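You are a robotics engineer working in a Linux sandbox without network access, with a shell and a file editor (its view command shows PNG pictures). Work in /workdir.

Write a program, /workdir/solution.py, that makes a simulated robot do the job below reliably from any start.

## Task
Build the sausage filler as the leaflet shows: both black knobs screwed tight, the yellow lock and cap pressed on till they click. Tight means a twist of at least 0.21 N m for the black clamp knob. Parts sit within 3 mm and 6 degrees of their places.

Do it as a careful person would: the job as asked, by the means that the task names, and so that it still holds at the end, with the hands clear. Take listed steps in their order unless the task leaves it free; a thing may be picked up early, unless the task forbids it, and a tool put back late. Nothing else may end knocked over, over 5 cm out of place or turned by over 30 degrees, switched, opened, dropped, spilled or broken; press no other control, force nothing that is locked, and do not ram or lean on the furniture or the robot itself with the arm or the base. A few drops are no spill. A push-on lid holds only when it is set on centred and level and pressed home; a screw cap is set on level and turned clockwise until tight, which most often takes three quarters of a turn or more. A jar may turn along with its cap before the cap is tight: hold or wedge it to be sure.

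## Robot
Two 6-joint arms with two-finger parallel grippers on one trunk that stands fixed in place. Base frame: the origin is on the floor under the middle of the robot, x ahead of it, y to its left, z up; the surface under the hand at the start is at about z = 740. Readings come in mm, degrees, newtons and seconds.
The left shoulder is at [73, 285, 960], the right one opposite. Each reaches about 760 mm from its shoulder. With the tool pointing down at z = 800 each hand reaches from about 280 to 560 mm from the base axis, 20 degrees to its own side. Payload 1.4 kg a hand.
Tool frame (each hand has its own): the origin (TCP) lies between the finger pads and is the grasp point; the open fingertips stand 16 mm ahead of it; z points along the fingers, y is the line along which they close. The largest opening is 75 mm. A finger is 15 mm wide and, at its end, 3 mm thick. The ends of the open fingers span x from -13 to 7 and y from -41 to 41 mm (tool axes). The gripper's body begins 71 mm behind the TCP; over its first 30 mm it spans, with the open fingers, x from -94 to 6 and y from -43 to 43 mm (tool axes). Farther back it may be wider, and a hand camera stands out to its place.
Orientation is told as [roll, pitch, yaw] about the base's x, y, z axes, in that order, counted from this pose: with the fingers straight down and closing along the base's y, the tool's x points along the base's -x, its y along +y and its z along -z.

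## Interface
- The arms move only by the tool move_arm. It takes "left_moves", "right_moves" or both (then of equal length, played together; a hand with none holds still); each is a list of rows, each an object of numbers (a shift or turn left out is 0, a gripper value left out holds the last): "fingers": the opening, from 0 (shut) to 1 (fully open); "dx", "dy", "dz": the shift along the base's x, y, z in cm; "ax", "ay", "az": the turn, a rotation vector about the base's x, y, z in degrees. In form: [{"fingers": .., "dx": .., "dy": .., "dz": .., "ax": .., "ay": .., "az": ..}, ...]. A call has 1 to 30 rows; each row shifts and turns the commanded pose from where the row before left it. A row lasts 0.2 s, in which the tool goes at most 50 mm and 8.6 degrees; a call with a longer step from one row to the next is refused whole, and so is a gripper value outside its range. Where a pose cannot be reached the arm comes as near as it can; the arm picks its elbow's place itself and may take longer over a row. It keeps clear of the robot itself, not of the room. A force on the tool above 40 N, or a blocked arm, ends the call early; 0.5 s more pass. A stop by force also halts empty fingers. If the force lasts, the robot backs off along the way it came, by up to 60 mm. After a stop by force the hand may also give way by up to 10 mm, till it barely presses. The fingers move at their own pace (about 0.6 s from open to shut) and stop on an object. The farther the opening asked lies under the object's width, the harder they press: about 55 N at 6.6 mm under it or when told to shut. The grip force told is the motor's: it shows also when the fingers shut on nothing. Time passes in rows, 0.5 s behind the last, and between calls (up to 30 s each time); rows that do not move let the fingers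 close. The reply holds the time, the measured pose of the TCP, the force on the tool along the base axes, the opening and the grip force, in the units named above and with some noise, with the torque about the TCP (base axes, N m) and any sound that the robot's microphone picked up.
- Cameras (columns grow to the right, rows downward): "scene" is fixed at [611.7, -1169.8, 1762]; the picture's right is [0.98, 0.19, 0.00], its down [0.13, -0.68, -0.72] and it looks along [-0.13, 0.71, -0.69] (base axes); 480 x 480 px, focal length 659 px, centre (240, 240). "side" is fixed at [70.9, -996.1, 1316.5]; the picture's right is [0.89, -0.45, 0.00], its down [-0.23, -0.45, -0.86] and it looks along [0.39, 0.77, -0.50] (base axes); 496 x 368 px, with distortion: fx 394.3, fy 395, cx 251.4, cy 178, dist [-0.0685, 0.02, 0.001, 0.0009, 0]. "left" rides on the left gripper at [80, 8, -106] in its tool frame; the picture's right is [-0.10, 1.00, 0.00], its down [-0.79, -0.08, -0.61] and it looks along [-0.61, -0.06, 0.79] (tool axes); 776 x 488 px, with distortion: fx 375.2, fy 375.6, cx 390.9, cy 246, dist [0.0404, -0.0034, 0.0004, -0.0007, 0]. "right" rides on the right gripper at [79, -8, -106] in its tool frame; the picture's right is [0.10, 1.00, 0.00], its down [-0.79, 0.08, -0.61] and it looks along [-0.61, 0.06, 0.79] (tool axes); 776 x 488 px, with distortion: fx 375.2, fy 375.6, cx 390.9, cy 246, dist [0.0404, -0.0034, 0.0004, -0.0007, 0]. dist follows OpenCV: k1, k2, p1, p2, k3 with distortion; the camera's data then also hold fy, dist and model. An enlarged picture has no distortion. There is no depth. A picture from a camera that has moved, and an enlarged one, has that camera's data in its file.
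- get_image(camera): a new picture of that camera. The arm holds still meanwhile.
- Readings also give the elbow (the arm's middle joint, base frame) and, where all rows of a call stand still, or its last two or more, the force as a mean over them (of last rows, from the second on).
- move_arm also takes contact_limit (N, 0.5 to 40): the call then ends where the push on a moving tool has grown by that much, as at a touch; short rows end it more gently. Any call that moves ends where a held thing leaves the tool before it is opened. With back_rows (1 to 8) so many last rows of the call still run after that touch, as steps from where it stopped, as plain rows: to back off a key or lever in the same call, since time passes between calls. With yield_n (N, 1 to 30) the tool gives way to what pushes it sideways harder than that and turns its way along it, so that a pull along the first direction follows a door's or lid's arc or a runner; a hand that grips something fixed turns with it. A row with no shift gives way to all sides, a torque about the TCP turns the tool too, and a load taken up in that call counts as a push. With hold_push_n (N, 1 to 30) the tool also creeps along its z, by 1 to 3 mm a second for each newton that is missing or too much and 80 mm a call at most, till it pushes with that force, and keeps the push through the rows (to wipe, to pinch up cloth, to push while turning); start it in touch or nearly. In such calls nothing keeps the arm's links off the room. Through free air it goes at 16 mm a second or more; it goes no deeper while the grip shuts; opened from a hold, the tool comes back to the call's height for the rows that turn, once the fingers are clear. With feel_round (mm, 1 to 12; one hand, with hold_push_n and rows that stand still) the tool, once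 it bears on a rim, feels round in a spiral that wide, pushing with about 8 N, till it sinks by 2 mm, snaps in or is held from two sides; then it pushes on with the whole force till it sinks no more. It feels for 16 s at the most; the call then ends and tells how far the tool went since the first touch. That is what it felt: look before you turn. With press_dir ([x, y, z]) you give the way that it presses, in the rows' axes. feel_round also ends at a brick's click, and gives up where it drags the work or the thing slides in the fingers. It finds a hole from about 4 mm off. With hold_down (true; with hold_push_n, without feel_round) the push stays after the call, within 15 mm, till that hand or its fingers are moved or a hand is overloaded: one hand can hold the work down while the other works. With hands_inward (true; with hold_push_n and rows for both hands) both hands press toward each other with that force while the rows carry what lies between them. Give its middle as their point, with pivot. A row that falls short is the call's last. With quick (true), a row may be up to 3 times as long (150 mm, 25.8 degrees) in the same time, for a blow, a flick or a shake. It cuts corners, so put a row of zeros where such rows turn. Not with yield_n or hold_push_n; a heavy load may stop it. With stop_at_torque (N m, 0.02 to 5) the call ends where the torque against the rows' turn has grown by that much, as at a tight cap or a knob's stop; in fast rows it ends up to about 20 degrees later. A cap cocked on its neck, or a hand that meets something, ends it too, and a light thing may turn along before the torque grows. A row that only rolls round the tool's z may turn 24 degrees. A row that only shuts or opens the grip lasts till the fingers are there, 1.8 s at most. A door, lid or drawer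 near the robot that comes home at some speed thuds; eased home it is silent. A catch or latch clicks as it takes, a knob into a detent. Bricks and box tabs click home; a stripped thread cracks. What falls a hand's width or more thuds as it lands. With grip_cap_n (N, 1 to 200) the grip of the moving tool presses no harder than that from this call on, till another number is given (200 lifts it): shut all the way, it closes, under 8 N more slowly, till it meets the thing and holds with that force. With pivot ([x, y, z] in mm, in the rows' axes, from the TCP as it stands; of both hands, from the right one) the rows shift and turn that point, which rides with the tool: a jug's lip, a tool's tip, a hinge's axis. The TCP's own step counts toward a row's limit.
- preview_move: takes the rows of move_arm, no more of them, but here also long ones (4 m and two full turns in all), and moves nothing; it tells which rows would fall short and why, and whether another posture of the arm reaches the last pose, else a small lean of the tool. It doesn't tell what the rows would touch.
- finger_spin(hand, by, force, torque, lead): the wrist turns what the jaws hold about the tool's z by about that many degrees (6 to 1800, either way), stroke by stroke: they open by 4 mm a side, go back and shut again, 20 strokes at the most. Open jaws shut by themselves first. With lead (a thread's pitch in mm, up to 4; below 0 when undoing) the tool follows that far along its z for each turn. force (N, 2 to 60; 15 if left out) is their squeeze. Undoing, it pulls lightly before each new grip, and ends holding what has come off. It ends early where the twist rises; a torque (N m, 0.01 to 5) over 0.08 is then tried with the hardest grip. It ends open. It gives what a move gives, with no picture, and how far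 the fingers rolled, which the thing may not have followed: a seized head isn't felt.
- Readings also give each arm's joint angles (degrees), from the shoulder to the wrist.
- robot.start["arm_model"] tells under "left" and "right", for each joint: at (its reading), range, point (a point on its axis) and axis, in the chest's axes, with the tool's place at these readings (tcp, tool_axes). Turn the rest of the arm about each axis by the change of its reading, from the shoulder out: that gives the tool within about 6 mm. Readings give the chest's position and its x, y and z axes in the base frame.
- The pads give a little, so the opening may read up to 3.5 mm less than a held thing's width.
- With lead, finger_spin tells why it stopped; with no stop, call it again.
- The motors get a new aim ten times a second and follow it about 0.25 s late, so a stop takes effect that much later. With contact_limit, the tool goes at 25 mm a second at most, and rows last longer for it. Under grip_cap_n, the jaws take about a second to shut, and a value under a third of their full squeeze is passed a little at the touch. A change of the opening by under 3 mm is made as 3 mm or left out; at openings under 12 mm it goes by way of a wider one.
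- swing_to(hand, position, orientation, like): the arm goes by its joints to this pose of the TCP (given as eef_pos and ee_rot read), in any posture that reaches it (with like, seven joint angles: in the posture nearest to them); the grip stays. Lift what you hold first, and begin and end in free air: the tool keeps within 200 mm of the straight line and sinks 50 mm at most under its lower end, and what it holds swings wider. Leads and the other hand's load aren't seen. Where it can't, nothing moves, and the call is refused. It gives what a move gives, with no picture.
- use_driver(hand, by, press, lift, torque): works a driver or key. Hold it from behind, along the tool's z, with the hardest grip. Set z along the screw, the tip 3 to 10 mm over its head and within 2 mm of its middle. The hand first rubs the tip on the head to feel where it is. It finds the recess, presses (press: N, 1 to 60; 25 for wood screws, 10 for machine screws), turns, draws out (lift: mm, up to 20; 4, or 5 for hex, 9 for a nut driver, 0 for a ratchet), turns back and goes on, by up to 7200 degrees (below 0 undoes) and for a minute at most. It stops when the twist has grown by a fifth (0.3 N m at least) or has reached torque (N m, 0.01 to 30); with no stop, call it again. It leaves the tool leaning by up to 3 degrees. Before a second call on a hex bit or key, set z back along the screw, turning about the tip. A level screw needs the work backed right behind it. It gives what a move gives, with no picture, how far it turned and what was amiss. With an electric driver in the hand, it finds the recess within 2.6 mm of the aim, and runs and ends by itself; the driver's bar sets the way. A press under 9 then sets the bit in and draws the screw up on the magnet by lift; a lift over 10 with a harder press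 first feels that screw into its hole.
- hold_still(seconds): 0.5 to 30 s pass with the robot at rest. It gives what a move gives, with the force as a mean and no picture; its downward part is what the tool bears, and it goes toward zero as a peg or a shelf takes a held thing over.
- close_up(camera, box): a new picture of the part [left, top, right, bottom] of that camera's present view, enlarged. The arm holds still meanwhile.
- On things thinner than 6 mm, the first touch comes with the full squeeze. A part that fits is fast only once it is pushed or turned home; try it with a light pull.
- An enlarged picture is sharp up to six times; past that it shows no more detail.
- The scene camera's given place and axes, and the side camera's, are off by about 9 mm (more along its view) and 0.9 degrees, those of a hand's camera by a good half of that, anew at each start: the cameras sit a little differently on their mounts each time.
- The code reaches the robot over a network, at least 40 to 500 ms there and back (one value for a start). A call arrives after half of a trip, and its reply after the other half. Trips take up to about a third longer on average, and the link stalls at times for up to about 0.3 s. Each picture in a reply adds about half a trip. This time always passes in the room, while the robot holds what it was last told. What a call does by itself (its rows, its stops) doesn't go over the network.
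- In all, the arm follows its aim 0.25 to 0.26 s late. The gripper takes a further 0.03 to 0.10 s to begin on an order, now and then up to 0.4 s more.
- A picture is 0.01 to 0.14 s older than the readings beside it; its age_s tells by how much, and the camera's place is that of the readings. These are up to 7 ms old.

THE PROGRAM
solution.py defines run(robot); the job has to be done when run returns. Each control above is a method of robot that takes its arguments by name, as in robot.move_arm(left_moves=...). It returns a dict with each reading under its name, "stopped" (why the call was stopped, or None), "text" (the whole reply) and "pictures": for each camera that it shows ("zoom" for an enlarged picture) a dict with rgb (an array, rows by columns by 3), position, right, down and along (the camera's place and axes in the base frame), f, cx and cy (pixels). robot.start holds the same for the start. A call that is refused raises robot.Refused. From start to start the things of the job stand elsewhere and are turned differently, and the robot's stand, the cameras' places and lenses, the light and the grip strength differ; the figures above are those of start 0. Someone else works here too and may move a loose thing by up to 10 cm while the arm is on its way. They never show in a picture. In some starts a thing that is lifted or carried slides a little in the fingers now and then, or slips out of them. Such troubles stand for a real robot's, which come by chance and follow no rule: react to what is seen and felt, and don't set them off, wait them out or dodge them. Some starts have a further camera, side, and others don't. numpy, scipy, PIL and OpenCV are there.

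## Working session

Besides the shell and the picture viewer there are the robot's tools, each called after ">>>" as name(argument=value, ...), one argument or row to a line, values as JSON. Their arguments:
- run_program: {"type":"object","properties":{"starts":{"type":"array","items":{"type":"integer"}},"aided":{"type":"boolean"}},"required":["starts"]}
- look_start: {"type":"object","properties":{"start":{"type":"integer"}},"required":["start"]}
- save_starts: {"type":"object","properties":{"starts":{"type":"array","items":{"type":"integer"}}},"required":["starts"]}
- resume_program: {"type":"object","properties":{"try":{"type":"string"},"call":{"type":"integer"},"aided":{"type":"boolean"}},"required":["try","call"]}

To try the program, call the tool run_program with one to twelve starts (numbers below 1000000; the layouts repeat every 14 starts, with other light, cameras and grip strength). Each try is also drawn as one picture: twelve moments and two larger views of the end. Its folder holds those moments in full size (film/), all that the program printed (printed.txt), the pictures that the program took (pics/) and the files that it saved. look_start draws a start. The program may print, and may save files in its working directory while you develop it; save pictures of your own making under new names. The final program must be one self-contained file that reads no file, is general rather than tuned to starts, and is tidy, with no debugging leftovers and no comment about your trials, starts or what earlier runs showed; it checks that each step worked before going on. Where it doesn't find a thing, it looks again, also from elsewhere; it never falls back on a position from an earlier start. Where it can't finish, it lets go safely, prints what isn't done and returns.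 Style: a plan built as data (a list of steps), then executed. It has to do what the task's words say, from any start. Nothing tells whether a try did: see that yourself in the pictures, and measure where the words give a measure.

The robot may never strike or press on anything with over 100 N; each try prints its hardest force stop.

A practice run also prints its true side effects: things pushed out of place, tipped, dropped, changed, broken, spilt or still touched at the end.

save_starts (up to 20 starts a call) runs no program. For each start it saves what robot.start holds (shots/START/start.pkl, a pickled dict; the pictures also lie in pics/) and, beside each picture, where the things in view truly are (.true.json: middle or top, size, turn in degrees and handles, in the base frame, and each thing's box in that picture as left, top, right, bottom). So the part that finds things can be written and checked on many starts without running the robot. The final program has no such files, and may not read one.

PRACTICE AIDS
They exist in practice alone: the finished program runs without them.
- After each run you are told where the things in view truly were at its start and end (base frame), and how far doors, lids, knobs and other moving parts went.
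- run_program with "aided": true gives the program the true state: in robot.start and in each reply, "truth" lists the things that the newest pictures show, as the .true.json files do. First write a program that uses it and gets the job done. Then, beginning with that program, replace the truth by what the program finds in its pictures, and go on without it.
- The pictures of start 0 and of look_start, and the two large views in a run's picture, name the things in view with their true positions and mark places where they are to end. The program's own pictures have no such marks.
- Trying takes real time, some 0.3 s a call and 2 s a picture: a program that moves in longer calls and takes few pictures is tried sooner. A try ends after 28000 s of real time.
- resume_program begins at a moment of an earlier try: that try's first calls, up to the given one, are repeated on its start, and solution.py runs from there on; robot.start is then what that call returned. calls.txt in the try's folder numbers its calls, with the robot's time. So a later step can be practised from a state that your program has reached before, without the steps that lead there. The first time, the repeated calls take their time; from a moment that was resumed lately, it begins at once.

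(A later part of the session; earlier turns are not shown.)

>>> run_program(
  starts=[94,95,96,97,98,99,100,101,102,103,104,105],
)

```text
start 94: the program ran to its end; ended at 2143 s after 1059 calls; force stops 0; side effects: none; picture: runs/057_start94/film.png
truly, at the start (base frame, mm): sausage filler base middle [514.0, -11.0, 841.0], turned 89.0 degrees; filling nozzle middle [671.0, 83.0, 753.0], turned -144.0 degrees; blue sealing ring middle [436.0, 406.0, 756.0], turned -106.0 degrees; filler barrel middle [551.0, 248.0, 795.0], turned -100.0 degrees; piston middle [756.0, 229.0, 829.0], turned 97.0 degrees; red bridge middle [636.0, -253.0, 761.0], turned -92.0 degrees; nylon washer middle [535.0, -156.0, 742.0], turned 67.0 degrees; nylon washer middle [427.0, -284.0, 742.0], turned -111.0 degrees; hand wheel middle [610.0, -418.0, 747.0], turned -68.0 degrees; yellow nozzle lock middle [560.0, 158.0, 746.0], turned 146.0 degrees; black clamp knob middle [326.0, -80.0, 748.0], turned -132.0 degrees; black clamp knob middle [391.0, -19.0, 748.0], turned 70.0 degrees; yellow spindle cap middle [387.0, 41.0, 748.0], turned 173.0 degrees; washer rest middle [390.0, -190.0, 747.0], turned -90.0 degrees; nozzle rest middle [430.0, 170.0, 748.0], turned -90.0 degrees; lock rest middle [390.0, 260.0, 746.0], turned -90.0 degrees
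truly, at the end (base frame, mm): sausage filler base middle [390.0, -30.0, 841.0], turned 25.0 degrees; filling nozzle middle [431.0, -117.0, 773.0], turned 25.0 degrees; blue sealing ring middle [389.0, -25.0, 797.0], turned -172.0 degrees; filler barrel middle [387.0, -26.0, 854.0], turned -130.0 degrees; piston middle [388.0, -25.0, 888.0], turned 26.0 degrees; red bridge middle [388.0, -26.0, 914.0], turned -155.0 degrees; nylon washer middle [322.0, -56.0, 921.0], turned 85.0 degrees; nylon washer middle [453.0, 5.0, 921.0], turned -73.0 degrees; hand wheel middle [389.0, -25.0, 959.0], turned 25.0 degrees; yellow nozzle lock middle [413.0, -79.0, 807.0], turned 24.0 degrees; black clamp knob middle [323.0, -56.0, 932.0], turned -150.0 degrees; black clamp knob middle [453.0, 5.0, 932.0], turned 54.0 degrees; yellow spindle cap middle [388.0, -25.0, 975.0], turned 153.0 degrees; seal board middle [435.0, 410.0, 747.0], turned -106.0 degrees; lock rest middle [390.0, 260.0, 746.0], turned -90.0 degrees; washer rest middle [390.0, -190.0, 747.0], turned -90.0 degrees
The sausage filler is built.

start 95: the program ran to its end; ended at 2804 s after 1259 calls; force stops 0; side effects: none; picture: runs/057_start95/film.png
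truly, at the start (base frame, mm): sausage filler base middle [414.0, -232.0, 841.0], turned -88.0 degrees; filling nozzle middle [267.0, -185.0, 753.0], turned 42.0 degrees; blue sealing ring middle [415.0, 120.0, 756.0], turned -56.0 degrees; filler barrel middle [607.0, 8.0, 795.0], turned -25.0 degrees; piston middle [462.0, -57.0, 829.0], turned 9.0 degrees; red bridge middle [426.0, -445.0, 761.0], turned -114.0 degrees; nylon washer middle [534.0, -494.0, 742.0], turned 170.0 degrees; nylon washer middle [251.0, -303.0, 742.0], turned -11.0 degrees; hand wheel middle [494.0, -610.0, 747.0], turned -102.0 degrees; yellow nozzle lock middle [219.0, 112.0, 746.0], turned -56.0 degrees; black clamp knob middle [201.0, -453.0, 748.0], turned -109.0 degrees; black clamp knob middle [600.0, -172.0, 748.0], turned -68.0 degrees; yellow spindle cap middle [344.0, -391.0, 748.0], turned 19.0 degrees; washer rest middle [290.0, -390.0, 747.0], turned -90.0 degrees; nozzle rest middle [330.0, -30.0, 748.0], turned -90.0 degrees; lock rest middle [290.0, 60.0, 746.0], turned -90.0 degrees
truly, at the end (base frame, mm): sausage filler base middle [433.0, -224.0, 841.0], turned -100.0 degrees; filling nozzle middle [337.0, -208.0, 773.0], turned -100.0 degrees; blue sealing ring middle [437.0, -225.0, 797.0], turned -94.0 degrees; filler barrel middle [437.0, -225.0, 854.0], turned -70.0 degrees; piston middle [437.0, -226.0, 888.0], turned -11.0 degrees; red bridge middle [438.0, -226.0, 914.0], turned -99.0 degrees; nylon washer middle [426.0, -296.0, 921.0], turned -169.0 degrees; nylon washer middle [450.0, -154.0, 921.0], turned 70.0 degrees; hand wheel middle [437.0, -227.0, 959.0], turned -99.0 degrees; yellow nozzle lock middle [379.0, -215.0, 807.0], turned 80.0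 degrees; black clamp knob middle [449.0, -154.0, 932.0], turned -6.0 degrees; black clamp knob middle [426.0, -296.0, 932.0], turned -103.0 degrees; yellow spindle cap middle [437.0, -226.0, 976.0], turned 36.0 degrees; washer rest middle [290.0, -390.0, 747.0], turned -90.0 degrees; bridge rest middle [424.0, -443.0, 748.0], turned -116.0 degrees
Setback: the red bridge has slipped from the fingers.
Setback: the base is not where it was.
Setback: the base is not where it was.
Setback: the base is not where it was.
Setback: the base is not where it was.
Setback: the base is not where it was.
Setback: the base is not where it was.
Setback: the base is not where it was.
Setback: the base is not where it was.
Not done: press (yellow cap), rest

start 96: the program ran to its end; ended at 2377 s after 1001 calls; force stops 0; side effects: none; picture: runs/057_start96/film.png
truly, at the start (base frame, mm): sausage filler base middle [515.0, -150.0, 841.0], turned -90.0 degrees; filling nozzle middle [713.0, -99.0, 753.0], turned 99.0 degrees; blue sealing ring middle [414.0, 255.0, 756.0], turned -68.0 degrees; filler barrel middle [363.0, -158.0, 795.0], turned -177.0 degrees; piston middle [597.0, 29.0, 829.0], turned 157.0 degrees; red bridge middle [564.0, -402.0, 761.0], turned -86.0 degrees; nylon washer middle [348.0, -46.0, 742.0], turned 108.0 degrees; nylon washer middle [327.0, -505.0, 742.0], turned 58.0 degrees; hand wheel middle [363.0, -552.0, 747.0], turned 58.0 degrees; yellow nozzle lock middle [685.0, 146.0, 746.0], turned -19.0 degrees; black clamp knob middle [451.0, -312.0, 748.0], turned -161.0 degrees; black clamp knob middle [576.0, -595.0, 748.0], turned -179.0 degrees; lock rest middle [390.0, 110.0, 746.0], turned -90.0 degrees; nozzle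 rest middle [430.0, 20.0, 748.0], turned -90.0 degrees; seal board middle [414.0, 255.0, 747.0], turned -68.0 degrees; washer rest middle [390.0, -340.0, 747.0], turned -90.0 degrees
truly, at the end (base frame, mm): sausage filler base middle [410.0, -178.0, 841.0], turned -27.0 degrees; filling nozzle middle [366.0, -264.0, 773.0], turned -27.0 degrees; blue sealing ring middle [413.0, -173.0, 797.0], turned -124.0 degrees; filler barrel middle [413.0, -173.0, 854.0], turned 169.0 degrees; piston middle [412.0, -174.0, 888.0], turned 153.0 degrees; red bridge middle [411.0, -174.0, 914.0], turned -27.0 degrees; nylon washer middle [348.0, -141.0, 921.0], turned 98.0 degrees; nylon washer middle [477.0, -205.0, 921.0], turned 124.0 degrees; hand wheel middle [412.0, -174.0, 959.0], turned 153.0 degrees; yellow nozzle lock middle [385.0, -226.0, 807.0], turned 153.0 degrees; black clamp knob middle [476.0, -206.0, 932.0], turned -163.0 degrees; black clamp knob middle [348.0, -141.0, 932.0], turned -125.0 degrees; yellow spindle cap middle [412.0, -174.0, 975.0], turned 80.0 degrees; washer rest middle [390.0, -340.0, 747.0], turned -90.0 degrees; seal board middle [416.0, 263.0, 747.0], turned -68.0 degrees
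The sausage filler is built.

start 97: the program ran to its end; ended at 2904 s after 1267 calls; force stops 0; side effects: none; picture: runs/057_start97/film.png
truly, at the start (base frame, mm): sausage filler base middle [562.0, -69.0, 841.0], turned 94.0 degrees; filling nozzle middle [362.0, 196.0, 753.0], turned 5.0 degrees; blue sealing ring middle [455.0, 337.0, 756.0], turned -93.0 degrees; filler barrel middle [597.0, 124.0, 795.0], turned -174.0 degrees; piston middle [661.0, 364.0, 829.0], turned -123.0 degrees; red bridge middle [612.0, -291.0, 761.0], turned -95.0 degrees; nylon washer middle [443.0, -116.0, 742.0], turned 148.0 degrees; nylon washer middle [345.0, -299.0, 742.0], turned 159.0 degrees; hand wheel middle [529.0, -462.0, 747.0], turned 54.0 degrees; yellow nozzle lock middle [554.0, 408.0, 746.0], turned 162.0 degrees; black clamp knob middle [451.0, -333.0, 748.0], turned -92.0 degrees; black clamp knob middle [382.0, -74.0, 748.0], turned -112.0 degrees; yellow spindle cap middle [370.0, -413.0, 748.0], turned -57.0 degrees; washer rest middle [440.0, -240.0, 747.0], turned -90.0 degrees; lock rest middle [440.0, 210.0, 746.0], turned -90.0 degrees; nozzle rest middle [480.0, 120.0, 748.0], turned -90.0 degrees
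truly, at the end (base frame, mm): sausage filler base middle [405.0, -46.0, 841.0], turned 107.0 degrees; filling nozzle middle [498.0, -19.0, 773.0], turned 107.0 degrees; blue sealing ring middle [400.0, -48.0, 797.0], turned -141.0 degrees; filler barrel middle [400.0, -48.0, 854.0], turned 157.0 degrees; piston middle [399.0, -48.0, 888.0], turned -163.0 degrees; red bridge middle [400.0, -48.0, 914.0], turned -74.0 degrees; nylon washer middle [381.0, 21.0, 921.0], turned 159.0 degrees; nylon washer middle [422.0, -117.0, 921.0], turned -173.0 degrees; hand wheel middle [400.0, -48.0, 959.0], turned 107.0 degrees; yellow nozzle lock middle [457.0, -31.0, 807.0], turned 106.0 degrees; black clamp knob middle [421.0, -117.0, 932.0], turned -71.0 degrees; black clamp knob middle [380.0, 21.0, 932.0], turned -106.0 degrees; yellow spindle cap middle [399.0, -48.0, 975.0], turned -11.0 degrees; seal board middle [456.0, 333.0, 747.0], turned -93.0 degrees; washer rest middle [440.0, -240.0, 747.0], turned -90.0 degrees; lock rest middle [440.0, 210.0, 746.0], turned -90.0 degrees
Setback: the fingers missed the rod.
Setback: the fingers missed the rod.
Setback: the fingers missed the rod.
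Setback: the fingers missed the rod.
Setback: the fingers missed the rod.
Setback: the fingers missed the rod.
The sausage filler is built.

start 98: the program ran to its end; ended at 2687 s after 1167 calls; force stops 0; side effects: none; picture: runs/057_start98/film.png
truly, at the start (base frame, mm): sausage filler base middle [525.0, -126.0, 841.0], turned -24.0 degrees; filling nozzle middle [523.0, 26.0, 753.0], turned -100.0 degrees; blue sealing ring middle [420.0, 264.0, 756.0], turned -80.0 degrees; filler barrel middle [641.0, 125.0, 795.0], turned 160.0 degrees; piston middle [631.0, 299.0, 829.0], turned 65.0 degrees; red bridge middle [580.0, -393.0, 761.0], turned -79.0 degrees; nylon washer middle [453.0, -368.0, 742.0], turned 61.0 degrees; nylon washer middle [318.0, -423.0, 742.0], turned 117.0 degrees; hand wheel middle [402.0, -561.0, 747.0], turned 2.0 degrees; yellow nozzle lock middle [297.0, -84.0, 746.0], turned 175.0 degrees; black clamp knob middle [373.0, -207.0, 748.0], turned 1.0 degrees; black clamp knob middle [638.0, -260.0, 748.0], turned -173.0 degrees; yellow spindle cap middle [344.0, -153.0, 748.0], turned -119.0 degrees; washer rest middle [390.0, -290.0, 747.0], turned -90.0 degrees; nozzle rest middle [430.0, 70.0, 748.0], turned -90.0 degrees; lock rest middle [390.0, 160.0, 746.0], turned -90.0 degrees
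truly, at the end (base frame, mm): sausage filler base middle [400.0, -76.0, 841.0], turned -33.0 degrees; filling nozzle middle [347.0, -157.0, 773.0], turned -33.0 degrees; blue sealing ring middle [402.0, -71.0, 797.0], turned -144.0 degrees; filler barrel middle [402.0, -71.0, 854.0], turned 125.0 degrees; piston middle [403.0, -71.0, 888.0], turned 58.0 degrees; red bridge middle [403.0, -72.0, 914.0], turned -33.0 degrees; nylon washer middle [463.0, -111.0, 921.0], turned 93.0 degrees; nylon washer middle [343.0, -32.0, 921.0], turned -160.0 degrees; hand wheel middle [403.0, -72.0, 959.0], turned 57.0 degrees; yellow nozzle lock middle [370.0, -121.0, 807.0], turned 147.0 degrees; black clamp knob middle [462.0, -111.0, 932.0], turned -30.0 degrees; black clamp knob middle [342.0, -32.0, 932.0], turned -153.0 degrees; yellow spindle cap middle [403.0, -71.0, 975.0], turned -122.0 degrees; washer rest middle [390.0, -290.0, 747.0], turned -90.0 degrees; seal board middle [425.0, 272.0, 747.0], turned -80.0 degrees; lock rest middle [390.0, 160.0, 746.0], turned -90.0 degrees
Setback: the black knob is not where it was.
The sausage filler is built.

start 99: the program ran to its end; ended at 2416 s after 1143 calls; force stops 0; side effects: none; picture: runs/057_start99/film.png
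truly, at the start (base frame, mm): sausage filler base middle [628.0, 18.0, 841.0], turned 117.0 degrees; filling nozzle middle [362.0, 250.0, 753.0], turned -151.0 degrees; blue sealing ring middle [472.0, 436.0, 756.0], turned -92.0 degrees; filler barrel middle [711.0, 269.0, 795.0], turned -87.0 degrees; piston middle [603.0, 468.0, 829.0], turned 171.0 degrees; red bridge middle [690.0, -201.0, 761.0], turned -94.0 degrees; nylon washer middle [390.0, -120.0, 742.0], turned 51.0 degrees; nylon washer middle [349.0, -279.0, 742.0], turned -119.0 degrees; hand wheel middle [462.0, -336.0, 747.0], turned -156.0 degrees; yellow nozzle lock middle [385.0, 143.0, 746.0], turned 2.0 degrees; black clamp knob middle [409.0, -39.0, 748.0], turned -16.0 degrees; black clamp knob middle [517.0, -130.0, 748.0], turned 10.0 degrees; yellow spindle cap middle [524.0, -224.0, 748.0], turned -111.0 degrees; nozzle rest middle [480.0, 220.0, 748.0], turned -90.0 degrees; lock rest middle [440.0, 310.0, 746.0], turned -90.0 degrees; washer rest middle [440.0, -140.0, 747.0], turned -90.0 degrees
truly, at the end (base frame, mm): sausage filler base middle [394.0, 55.0, 841.0], turned 97.0 degrees; filling nozzle middle [489.0, 67.0, 773.0], turned 97.0 degrees; blue sealing ring middle [389.0, 54.0, 797.0], turned -156.0 degrees; filler barrel middle [388.0, 54.0, 854.0], turned -104.0 degrees; piston middle [388.0, 54.0, 888.0], turned 97.0 degrees; red bridge middle [389.0, 54.0, 914.0], turned -82.0 degrees; nylon washer middle [380.0, 125.0, 921.0], turned 74.0 degrees; nylon washer middle [398.0, -16.0, 921.0], turned -76.0 degrees; hand wheel middle [389.0, 55.0, 959.0], turned -82.0 degrees; yellow nozzle lock middle [447.0, 62.0, 807.0], turned 97.0 degrees; black clamp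 knob middle [379.0, 126.0, 932.0], turned -1.0 degrees; black clamp knob middle [398.0, -17.0, 932.0], turned 6.0 degrees; yellow spindle cap middle [388.0, 54.0, 975.0], turned -76.0 degrees; seal board middle [475.0, 431.0, 747.0], turned -91.0 degrees; lock rest middle [440.0, 310.0, 746.0], turned -90.0 degrees
Setback: the barrel has slipped from the fingers.
Setback: the fingers missed the barrel.
The sausage filler is built.

start 100: the program ran to its end; ended at 1367 s after 664 calls; force stops 0; side effects: none; picture: runs/057_start100/film.png
truly, at the start (base frame, mm): sausage filler base middle [399.0, -200.0, 841.0], turned 6.0 degrees; filling nozzle middle [223.0, -71.0, 753.0], turned -180.0 degrees; blue sealing ring middle [434.0, 220.0, 756.0], turned -61.0 degrees; filler barrel middle [675.0, -46.0, 795.0], turned 122.0 degrees; piston middle [571.0, 132.0, 829.0], turned 86.0 degrees; red bridge middle [438.0, -487.0, 761.0], turned -120.0 degrees; nylon washer middle [456.0, -364.0, 742.0], turned -70.0 degrees; nylon washer middle [222.0, -260.0, 742.0], turned -176.0 degrees; hand wheel middle [297.0, -608.0, 747.0], turned 117.0 degrees; yellow nozzle lock middle [379.0, 97.0, 746.0], turned 86.0 degrees; black clamp knob middle [209.0, -207.0, 748.0], turned -174.0 degrees; black clamp knob middle [561.0, -263.0, 748.0], turned -161.0 degrees; yellow spindle cap middle [526.0, -366.0, 748.0], turned -60.0 degrees; nozzle rest middle [330.0, -30.0, 748.0], turned -90.0 degrees; lock rest middle [290.0, 60.0, 746.0], turned -90.0 degrees; washer rest middle [290.0, -390.0, 747.0], turned -90.0 degrees
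truly, at the end (base frame, mm): sausage filler base middle [399.0, -200.0, 841.0], turned 6.0 degrees; filling nozzle middle [409.0, -296.0, 773.0], turned 6.0 degrees; blue sealing ring middle [398.0, -196.0, 797.0], turned -96.0 degrees; filler barrel middle [398.0, -195.0, 854.0], turned 132.0 degrees; piston middle [398.0, -194.0, 888.0], turned 97.0 degrees; red bridge middle [399.0, -195.0, 914.0], turned -174.0 degrees; nylon washer middle [502.0, -374.0, 742.0], turned -77.0 degrees; nylon washer middle [222.0, -260.0, 742.0], turned -176.0 degrees; hand wheel middle [297.0, -608.0, 747.0], turned 117.0 degrees; yellow nozzle lock middle [405.0, -253.0, 807.0], turned -174.0 degrees; black clamp knob middle [209.0, -207.0, 748.0], turned -174.0 degrees; black clamp knob middle [561.0, -263.0, 748.0], turned -161.0 degrees; yellow spindle cap middle [526.0, -366.0, 748.0], turned -60.0 degrees; washer rest middle [290.0, -390.0, 747.0], turned -90.0 degrees; bridge rest middle [438.0, -487.0, 748.0], turned -120.0 degrees; seal board middle [433.0, 227.0, 747.0], turned -60.0 degrees
Setback: the fingers missed the washer.
Setback: the fingers missed the washer.
Setback: the fingers missed the washer.
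Setback: the fingers missed the washer.
Setback: the fingers missed the washer.
Setback: the fingers missed the washer.
Setback: the fingers missed the washer.
Setback: the fingers missed the washer.
Not done: fit part (washer), fit part (washer), fit part (black knob), tighten (black knob), fit part (black knob), tighten (black knob), fit part (hand wheel), fit part (yellow cap), press (yellow cap), rest

start 101: the program ran to its end; ended at 1981 s after 1051 calls; force stops 0; side effects: none; picture: runs/057_start101/film.png
truly, at the start (base frame, mm): sausage filler base middle [385.0, -169.0, 841.0], turned -104.0 degrees; filling nozzle middle [314.0, 267.0, 753.0], turned -23.0 degrees; blue sealing ring middle [416.0, 243.0, 756.0], turned -92.0 degrees; filler barrel middle [506.0, 56.0, 795.0], turned -116.0 degrees; piston middle [601.0, -206.0, 829.0], turned -39.0 degrees; red bridge middle [531.0, -411.0, 761.0], turned -95.0 degrees; nylon washer middle [261.0, -321.0, 742.0], turned -47.0 degrees; nylon washer middle [352.0, -494.0, 742.0], turned -95.0 degrees; hand wheel middle [475.0, -564.0, 747.0], turned 86.0 degrees; yellow nozzle lock middle [644.0, 170.0, 746.0], turned -9.0 degrees; black clamp knob middle [257.0, -181.0, 748.0], turned -107.0 degrees; black clamp knob middle [636.0, -338.0, 748.0], turned -21.0 degrees; yellow spindle cap middle [355.0, -419.0, 748.0], turned 120.0 degrees; lock rest middle [340.0, 110.0, 746.0], turned -90.0 degrees; nozzle rest middle [380.0, 20.0, 748.0], turned -90.0 degrees; washer rest middle [340.0, -340.0, 747.0], turned -90.0 degrees
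truly, at the end (base frame, mm): sausage filler base middle [432.0, -157.0, 841.0], turned -89.0 degrees; filling nozzle middle [336.0, -159.0, 773.0], turned -89.0 degrees; blue sealing ring middle [438.0, -156.0, 797.0], turned -120.0 degrees; filler barrel middle [437.0, -157.0, 854.0], turned -151.0 degrees; piston middle [438.0, -157.0, 888.0], turned -89.0 degrees; red bridge middle [437.0, -157.0, 914.0], turned 91.0 degrees; nylon washer middle [437.0, -85.0, 921.0], turned 54.0 degrees; nylon washer middle [438.0, -229.0, 921.0], turned -54.0 degrees; hand wheel middle [438.0, -157.0, 959.0], turned 90.0 degrees; yellow nozzle lock middle [378.0, -158.0, 807.0], turned 90.0 degrees; black clamp knob middle [438.0, -229.0, 932.0], turned -176.0 degrees; black clamp knob middle [436.0, -85.0, 932.0], turned -27.0 degrees; yellow spindle cap middle [438.0, -157.0, 975.0], turned 151.0 degrees; washer rest middle [340.0, -340.0, 747.0], turned -90.0 degrees; seal board middle [416.0, 234.0, 747.0], turned -92.0 degrees; bridge rest middle [530.0, -411.0, 748.0], turned -95.0 degrees
The sausage filler is built.

start 102: the program ran to its end; ended at 3136 s after 1296 calls; force stops 0; side effects: none; picture: runs/057_start102/film.png
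truly, at the start (base frame, mm): sausage filler base middle [633.0, 46.0, 841.0], turned -81.0 degrees; filling nozzle middle [372.0, 139.0, 753.0], turned 28.0 degrees; blue sealing ring middle [429.0, 407.0, 756.0], turned -89.0 degrees; filler barrel middle [629.0, 332.0, 795.0], turned 14.0 degrees; piston middle [695.0, 490.0, 829.0], turned 23.0 degrees; red bridge middle [631.0, -174.0, 761.0], turned -72.0 degrees; nylon washer middle [369.0, -46.0, 742.0], turned -31.0 degrees; nylon washer middle [420.0, 37.0, 742.0], turned -162.0 degrees; hand wheel middle [414.0, -331.0, 747.0], turned 141.0 degrees; yellow nozzle lock middle [480.0, 20.0, 746.0], turned 71.0 degrees; black clamp knob middle [465.0, 103.0, 748.0], turned 175.0 degrees; black clamp knob middle [501.0, -204.0, 748.0], turned 2.0 degrees; yellow spindle cap middle [422.0, -45.0, 748.0], turned -37.0 degrees; nozzle rest middle [480.0, 220.0, 748.0], turned -90.0 degrees; lock rest middle [440.0, 310.0, 746.0], turned -90.0 degrees; seal board middle [429.0, 407.0, 747.0], turned -89.0 degrees
truly, at the end (base frame, mm): sausage filler base middle [437.0, 99.0, 841.0], turned 13.0 degrees; filling nozzle middle [458.0, 5.0, 773.0], turned 13.0 degrees; blue sealing ring middle [435.0, 104.0, 797.0], turned -134.0 degrees; filler barrel middle [436.0, 105.0, 854.0], turned -20.0 degrees; piston middle [436.0, 106.0, 888.0], turned 12.0 degrees; red bridge middle [436.0, 105.0, 914.0], turned 13.0 degrees; nylon washer middle [506.0, 121.0, 921.0], turned 5.0 degrees; nylon washer middle [366.0, 88.0, 921.0], turned -163.0 degrees; hand wheel middle [436.0, 106.0, 959.0], turned -167.0 degrees; yellow nozzle lock middle [449.0, 47.0, 807.0], turned -167.0 degrees; black clamp knob middle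 [506.0, 120.0, 932.0], turned 161.0 degrees; black clamp knob middle [365.0, 88.0, 932.0], turned 35.0 degrees; yellow spindle cap middle [435.0, 106.0, 976.0], turned -26.0 degrees; seal board middle [428.0, 416.0, 747.0], turned -89.0 degrees; lock rest middle [440.0, 310.0, 746.0], turned -90.0 degrees; nozzle rest middle [480.0, 220.0, 748.0], turned -90.0 degrees
Setback: the base is not where it was.
Setback: the base is not where it was.
Setback: the base is not where it was.
Setback: the base is not where it was.
Setback: the base is not where it was.
Setback: the base is not where it was.
Setback: the base is not where it was.
Setback: the base is not where it was.
Not done: press (yellow cap), rest

start 103: the program ran to its end; ended at 2469 s after 1066 calls; force stops 0; side effects: none; picture: runs/057_start103/film.png
truly, at the start (base frame, mm): sausage filler base middle [538.0, 209.0, 841.0], turned -137.0 degrees; filling nozzle middle [397.0, 20.0, 753.0], turned 82.0 degrees; blue sealing ring middle [246.0, 312.0, 756.0], turned -47.0 degrees; filler barrel middle [454.0, 382.0, 795.0], turned -108.0 degrees; piston middle [277.0, 468.0, 829.0], turned -9.0 degrees; red bridge middle [605.0, -39.0, 761.0], turned -23.0 degrees; nylon washer middle [464.0, -83.0, 742.0], turned -53.0 degrees; nylon washer middle [654.0, -292.0, 751.0], turned -75.0 degrees; hand wheel middle [612.0, -270.0, 747.0], turned -62.0 degrees; yellow nozzle lock middle [348.0, -65.0, 746.0], turned -178.0 degrees; black clamp knob middle [229.0, 74.0, 748.0], turned -92.0 degrees; black clamp knob middle [473.0, 84.0, 748.0], turned -107.0 degrees; yellow spindle cap middle [707.0, 66.0, 748.0], turned 44.0 degrees; seal board middle [246.0, 312.0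, 747.0], turned -47.0 degrees; nozzle rest middle [325.0, 141.0, 748.0], turned -45.0 degrees; lock rest middle [233.0, 177.0, 746.0], turned -45.0 degrees
truly, at the end (base frame, mm): sausage filler base middle [454.0, 266.0, 841.0], turned -31.0 degrees; filling nozzle middle [404.0, 183.0, 773.0], turned -31.0 degrees; blue sealing ring middle [457.0, 271.0, 797.0], turned 60.0 degrees; filler barrel middle [456.0, 271.0, 854.0], turned -125.0 degrees; piston middle [456.0, 270.0, 888.0], turned -31.0 degrees; red bridge middle [457.0, 270.0, 914.0], turned -32.0 degrees; nylon washer middle [518.0, 233.0, 921.0], turned -36.0 degrees; nylon washer middle [658.0, -294.0, 751.0], turned -114.0 degrees; hand wheel middle [370.0, -5.0, 747.0], turned -27.0 degrees; yellow nozzle lock middle [426.0, 220.0, 807.0], turned 149.0 degrees; black clamp knob middle [277.0, 0.0, 748.0], turned -97.0 degrees; black clamp knob middle [473.0, 84.0, 748.0], turned -107.0 degrees; yellow spindle cap middle [394.0, 425.0, 748.0], turned 135.0 degrees; seal board middle [245.0, 311.0, 747.0], turned -47.0 degrees; lock rest middle [233.0, 177.0, 746.0], turned -45.0 degrees; nozzle rest middle [325.0, 141.0, 748.0], turned -45.0 degrees
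Setback: the washer is not where it was.
Setback: the fingers missed the washer.
Setback: the fingers missed the washer.
Setback: the fingers missed the washer.
Setback: the washer cannot be moved.
Setback: the washer cannot be moved.
Setback: the fingers missed the washer.
Setback: the black knob is not where it was.
Not done: fit part (washer), fit part (black knob), tighten (black knob), fit part (black knob), tighten (black knob), fit part (hand wheel), fit part (yellow cap), press (yellow cap), rest

start 104: the program ran to its end; ended at 2255 s after 1114 calls; force stops 0; side effects: none; picture: runs/057_start104/film.png
truly, at the start (base frame, mm): sausage filler base middle [577.0, -36.0, 841.0], turned 105.0 degrees; filling nozzle middle [304.0, -78.0, 753.0], turned 175.0 degrees; blue sealing ring middle [344.0, 358.0, 756.0], turned -107.0 degrees; filler barrel middle [586.0, 172.0, 795.0], turned -57.0 degrees; piston middle [529.0, 322.0, 829.0], turned -133.0 degrees; red bridge middle [572.0, -250.0, 761.0], turned -103.0 degrees; nylon washer middle [320.0, 13.0, 746.0], turned 7.0 degrees; nylon washer middle [440.0, -92.0, 742.0], turned -21.0 degrees; hand wheel middle [369.0, -391.0, 747.0], turned -180.0 degrees; yellow nozzle lock middle [423.0, 220.0, 746.0], turned -128.0 degrees; black clamp knob middle [478.0, -283.0, 748.0], turned 123.0 degrees; black clamp knob middle [417.0, -40.0, 748.0], turned -69.0 degrees; yellow spindle cap middle [515.0, -463.0, 748.0], turned -138.0 degrees; washer rest middle [340.0, -240.0, 747.0], turned -90.0 degrees; nozzle rest middle [329.0, 45.0, 748.0], turned -107.0 degrees; lock rest middle [340.0, 210.0, 746.0], turned -90.0 degrees
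truly, at the end (base frame, mm): sausage filler base middle [432.0, -99.0, 841.0], turned 20.0 degrees; filling nozzle middle [464.0, -190.0, 773.0], turned 20.0 degrees; blue sealing ring middle [430.0, -94.0, 797.0], turned -134.0 degrees; filler barrel middle [430.0, -94.0, 854.0], turned -81.0 degrees; piston middle [429.0, -94.0, 888.0], turned -161.0 degrees; red bridge middle [430.0, -94.0, 914.0], turned -160.0 degrees; nylon washer middle [362.0, -117.0, 921.0], turned -2.0 degrees; nylon washer middle [498.0, -69.0, 921.0], turned -29.0 degrees; hand wheel middle [430.0, -94.0, 959.0], turned -159.0 degrees; yellow nozzle lock middle [450.0, -149.0, 807.0], turned -161.0 degrees; black clamp knob middle [498.0, -70.0, 932.0], turned 136.0 degrees; black clamp knob middle [363.0, -118.0, 932.0], turned -89.0 degrees; yellow spindle cap middle [429.0, -94.0, 975.0], turned -82.0 degrees; seal board middle [344.0, 366.0, 747.0], turned -108.0 degrees; washer rest middle [340.0, -240.0, 747.0], turned -90.0 degrees; lock rest middle [340.0, 210.0, 746.0], turned -90.0 degrees
Setback: the left hand meets something.
Setback: the hand wheel has slipped from the fingers.
The sausage filler is built.

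start 105: the program ran to its end; ended at 2769 s after 1346 calls; force stops 1, the hardest at 40 N; side effects: none; picture: runs/057_start105/film.png
truly, at the start (base frame, mm): sausage filler base middle [472.0, -152.0, 841.0], turned -169.0 degrees; filling nozzle middle [627.0, 202.0, 753.0], turned -56.0 degrees; blue sealing ring middle [420.0, 210.0, 756.0], turned -90.0 degrees; filler barrel middle [717.0, -98.0, 795.0], turned -141.0 degrees; piston middle [733.0, 66.0, 829.0], turned -169.0 degrees; red bridge middle [552.0, -345.0, 761.0], turned -91.0 degrees; nylon washer middle [378.0, -499.0, 742.0], turned -166.0 degrees; nylon washer middle [598.0, -631.0, 742.0], turned -103.0 degrees; hand wheel middle [512.0, -507.0, 747.0], turned 92.0 degrees; yellow nozzle lock middle [355.0, 19.0, 746.0], turned 3.0 degrees; black clamp knob middle [640.0, -285.0, 748.0], turned -176.0 degrees; black clamp knob middle [732.0, -233.0, 748.0], turned 148.0 degrees; yellow spindle cap middle [357.0, -314.0, 748.0], turned -162.0 degrees; nozzle rest middle [480.0, 20.0, 748.0], turned -90.0 degrees; lock rest middle [440.0, 110.0, 746.0], turned -90.0 degrees; washer rest middle [440.0, -340.0, 747.0], turned -90.0 degrees
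truly, at the end (base frame, mm): sausage filler base middle [434.0, -149.0, 841.0], turned 138.0 degrees; filling nozzle middle [498.0, -77.0, 773.0], turned -42.0 degrees; blue sealing ring middle [431.0, -153.0, 797.0], turned -116.0 degrees; filler barrel middle [430.0, -152.0, 854.0], turned -119.0 degrees; piston middle [430.0, -153.0, 888.0], turned 139.0 degrees; red bridge middle [430.0, -153.0, 914.0], turned -42.0 degrees; nylon washer middle [377.0, -105.0, 921.0], turned -103.0 degrees; nylon washer middle [489.0, -201.0, 921.0], turned -61.0 degrees; hand wheel middle [430.0, -153.0, 959.0], turned 139.0 degrees; yellow nozzle lock middle [469.0, -108.0, 807.0], turned 138.0 degrees; black clamp knob middle [484.0, -200.0, 931.0], turned 151.0 degrees; black clamp knob middle [376.0, -105.0, 932.0], turned 165.0 degrees; yellow spindle cap middle [430.0, -153.0, 975.0], turned -147.0 degrees; washer rest middle [440.0, -340.0, 747.0], turned -90.0 degrees; seal board middle [423.0, 205.0, 747.0], turned -90.0 degrees; bridge rest middle [552.0, -344.0, 748.0], turned -91.0 degrees
Setback: the nozzle has slipped from the fingers.
Setback: the fingers missed the barrel.
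Setback: the piston is not where it was.
Setback: the left hand cannot reach there.
The sausage filler is built.
```

```bash
cd /workdir && md5sum solution.py /tmp/solution_C.py && for s in 95 102 100 103; do echo "== $s"; ls runs/057_start$s/pics | wc -l; tail -4 runs/057_start$s/calls.txt; done; diff /tmp/src_bak13/m_skills.py src/m_skills.py | wc -l; for f in a_geometry b_shapes c_parts d_vision e_arm k_scene l_planning; do echo "--- $f"; diff /tmp/src_bak13/$f.py src/$f.py; done
```

```text
745660106ea22711413dba803d855f19  solution.py
745660106ea22711413dba803d855f19  /tmp/solution_C.py
== 95
796
1256 2796.8 s move_arm
1257 2799.2 s move_arm
1258 2803.2 s move_arm
1259 2804.2 s swing_to
== 102
772
1293 3127.6 s move_arm
1294 3129.4 s move_arm
1295 3134.2 s move_arm
1296 3135.3 s swing_to
== 100
526
661 1359.2 s move_arm
662 1362.5 s move_arm
663 1366.4 s move_arm
664 1367.4 s swing_to
== 103
948
1063 2460.9 s move_arm
1064 2462.6 s move_arm
1065 2468.2 s move_arm
1066 2469.3 s swing_to
34
--- a_geometry
--- b_shapes
--- c_parts
192a193,198
> def askew(grips, axis, angles, opening):
>     """Grips that come in turned about an upright axis, by these angles to either side."""
>     return [replace(grip, opening=opening, cost=grip.cost + abs(angle) / 12, skew=axis @ turn("z", angle) @ inverse(axis))
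>             for grip in grips for angle in (*np.negative(angles), *angles)]
> 
> 
201c207
<     """Grips on the tube that keep clear of the flange and the table, and rough ones on the flange's edges."""
---
>     """Grips on the tube that keep clear of the flange and the table, and rough ones: askew, or on the flange's edges."""
209a216
>     grips += askew(pinches([(46, 0, 0)], (0, 180), 8.5, 20, 38, 6, True, lying, TILTS[6:] + (60,)), lying @ shift(46), (18, 36), 62)
222c229,230
<     """Grips on the spindle, and rough ones for a toppled piston: those square to the spindle stand it up again."""
---
>     """Grips on the spindle, and rough ones for a toppled piston, also on its disc: the square ones stand it up again."""
>     floor, middle = inverse(PISTON_FALLEN), shift(z=7.5)
225,226c233,236
<     lying = pinches(carry(PISTON_FALLEN, [(0, 0, 80), (0, 0, 115)]), (0, 180), 10, 13, 40, 9, True, inverse(PISTON_FALLEN))
<     return pinches([(0, 0, 128)], range(0, 90, 15), 14, 13, 56, tilts=TILTS[3:] + (62, 70, 78)) + square + lying
---
>     lying = pinches(carry(PISTON_FALLEN, [(0, 0, 80), (0, 0, 115)]), (0, 180), 10, 13, 40, 9, True, floor)
>     disc = pinches([(0, 0, 32)], (90, -90), 9, 15, 50, 9, True, middle @ turn("y", -90), TILTS + (62,))
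>     disc += askew(disc, middle @ floor, (15, 30), 50)
>     return pinches([(0, 0, 128)], range(0, 90, 15), 14, 13, 56, tilts=TILTS[3:] + (62, 70, 78)) + square + lying + disc
230,232c240,242
<     grips = pinches([(x, 0, 5) for x in (0, -15, 15)], (0,), 6.5, 44, 62)
<     return grips + [replace(grip, opening=75, cost=grip.cost + abs(skew) / 12, skew=turn("z", skew))
<                     for grip in grips[:len(TILTS)] for skew in (-34, -25, -14, 14, 25, 34)]
---
>     """Grips across the bridge, also askew, and rough, shallow ones for when it lies on a long edge."""
>     grips, shallow = pinches([(x, 0, 5) for x in (0, -15, 15)], (0,), 6.5, 44, 62), pinches([(0, 0, 7)], (0,), 4, 44, 56, 3, True)
>     return grips + askew(grips[:len(TILTS)], FLAT, (14, 25, 34), 75) + shallow + leaning(shallow, 10)
238a249,253
> def slanting(angle):
>     """Turns that tilt a thing by that angle, to all sides."""
>     return tuple(spin @ turn("x", angle) @ inverse(spin) for spin in spins(8))
> 
> 
243a259
>     A flat one may come to lie propped on something, at one of some slants.
256a273
>     slants: tuple = ()
265a283,285
>     def grounded(self, at):
>         return shift(z=-carry(at, self.shape.skin)[:, 2].min()) @ at
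> 
268,269c288
<         at = turn("y", angle) @ shift(z=-self.centre[2])
<         return shift(z=-carry(at, self.shape.skin)[:, 2].min()) @ at
---
>         return self.grounded(turn("y", angle) @ shift(z=-self.centre[2]))
277c296
<             pinches([(0, 36.5, 2), (0, -36.5, 2)], (0,), 4.2, 18, 32), 0.2, perch=14)
---
>             pinches([(0, 36.5, 2), (0, -36.5, 2)], (0,), 4.2, 18, 32), 0.2, perch=14, slants=slanting(13))
281,282c300,301
< BRIDGE = Kind("red bridge", bridge_shape(), "red", FLAT, spins(48)[:24], spins(2), bridge_grips(), 1.0,
<               perch=16)
---
> BRIDGE = Kind("red bridge", bridge_shape(), "reddish", FLAT, spins(48)[:24], spins(2), bridge_grips(), 1.0,
>               perch=16, slants=(*slanting(26)[::4], *slanting(6)[2::4]))
290c309
<                 for grip in pinches([(0, 40, 8), (0, -40, 8)], (0,), 6, 9, 24)], 0.6)
---
>                 for grip in pinches([(0, 40, 8), (0, -40, 8)], (0,), 6, 9, 24)], 0.6, slants=slanting(13))
--- d_vision
195a196
>              "reddish": lambda: (warm > 0.3) & (warm > 3 * np.abs(mellow)),
--- e_arm
--- k_scene
87a88,99
> def coloured(view, mask, kind, at, others):
>     """How far a part, where a view shows it, has its colour; a flat washer is also lighter than what lies round it."""
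>     body, light = Body(kind.shape, at), view.tone[..., 1]
>     skin = carry(at, kind.shape.skin[:150])
>     columns, rows = view.project(skin[view.sees(skin, (body, *others))])[0].astype(int).T
>     share = mask[rows, columns].sum() / max(len(rows), 1)
>     if kind is WASHER and share and lean(at) < 37:
>         ground = view.project(body.middle + 1.25 * kind.shape.reach * ROUND[:, :2, 0] @ view.camera.at[:3, :2].T)[0]
>         share *= np.clip((np.percentile(light[rows, columns], 75) - np.median(sample(light, ground[None]))) / 0.14, 0, 1)
>     return share
> 
> 
90,92c102,103
<     body = Body(kind.shape, at, (play, play, 0.7, 1, 1, 6))
<     skin = carry(at, kind.shape.skin[:150])
<     share = view.sees(skin, others).mean()
---
>     body = Body(kind.shape, at, (play, play, 0.7, *[7 if kind.slants and lean(at) > 3 else 1] * 2, 6))
>     share = view.sees(carry(at, kind.shape.skin[:150]), others).mean()
96,99c107
<     skin = carry(body.at @ inverse(at), skin)
<     pixels = view.project(skin[view.sees(skin, (body, *others))])[0].astype(int)
<     hue = mask[pixels[:, 1], pixels[:, 0]].mean() if len(pixels) else 0.0
<     return support * min(hue / 0.55, 1), share, body.at
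---
>     return support * min(coloured(view, mask, kind, body.at, others) / 0.55, 1), share, body.at
122a131,134
> def propped(kind):
>     return np.vstack([shift(z=TABLE) @ kind.yaws @ kind.grounded(slant) for slant in kind.slants])
> 
> 
131c143
<                   ((KNOB, CAP), functools.partial(on_side, angle=180), 4))
---
>                   ((KNOB, CAP), functools.partial(on_side, angle=180), 4), ([kind for kind in KINDS if kind.slants], propped, 3))
157a170
>     kept = [part for part in kept if footprint(part, 0).any()]
251c264
<         known = [footprint(body, 8 if body is self.leaflet else 12) for body in (self.leaflet, self.base, *self.loose)]
---
>         known = [footprint(self.leaflet, 8 if first else 24), *(footprint(body, 12) for body in (self.base, *self.loose))]
256c269,270
<                 apart = all(min(old.distance(part.skin).min(), part.distance(old.skin).min()) > -3 for old in self.parts)
---
>                 apart = merit > 0.7 and bool(part.kind.slants) or all(
>                     min(old.distance(part.skin).min(), part.distance(old.skin).min()) > -3 for old in self.parts)
257a272
>                 apart &= part.kind is not BRIDGE or self.base.distance(part.middle[None])[0] > 10
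259c274
<                     part.stance = stances[part.kind][0]
---
>                     part.stance = part.at if stances_of is propped else stances[part.kind][0]
--- l_planning
```

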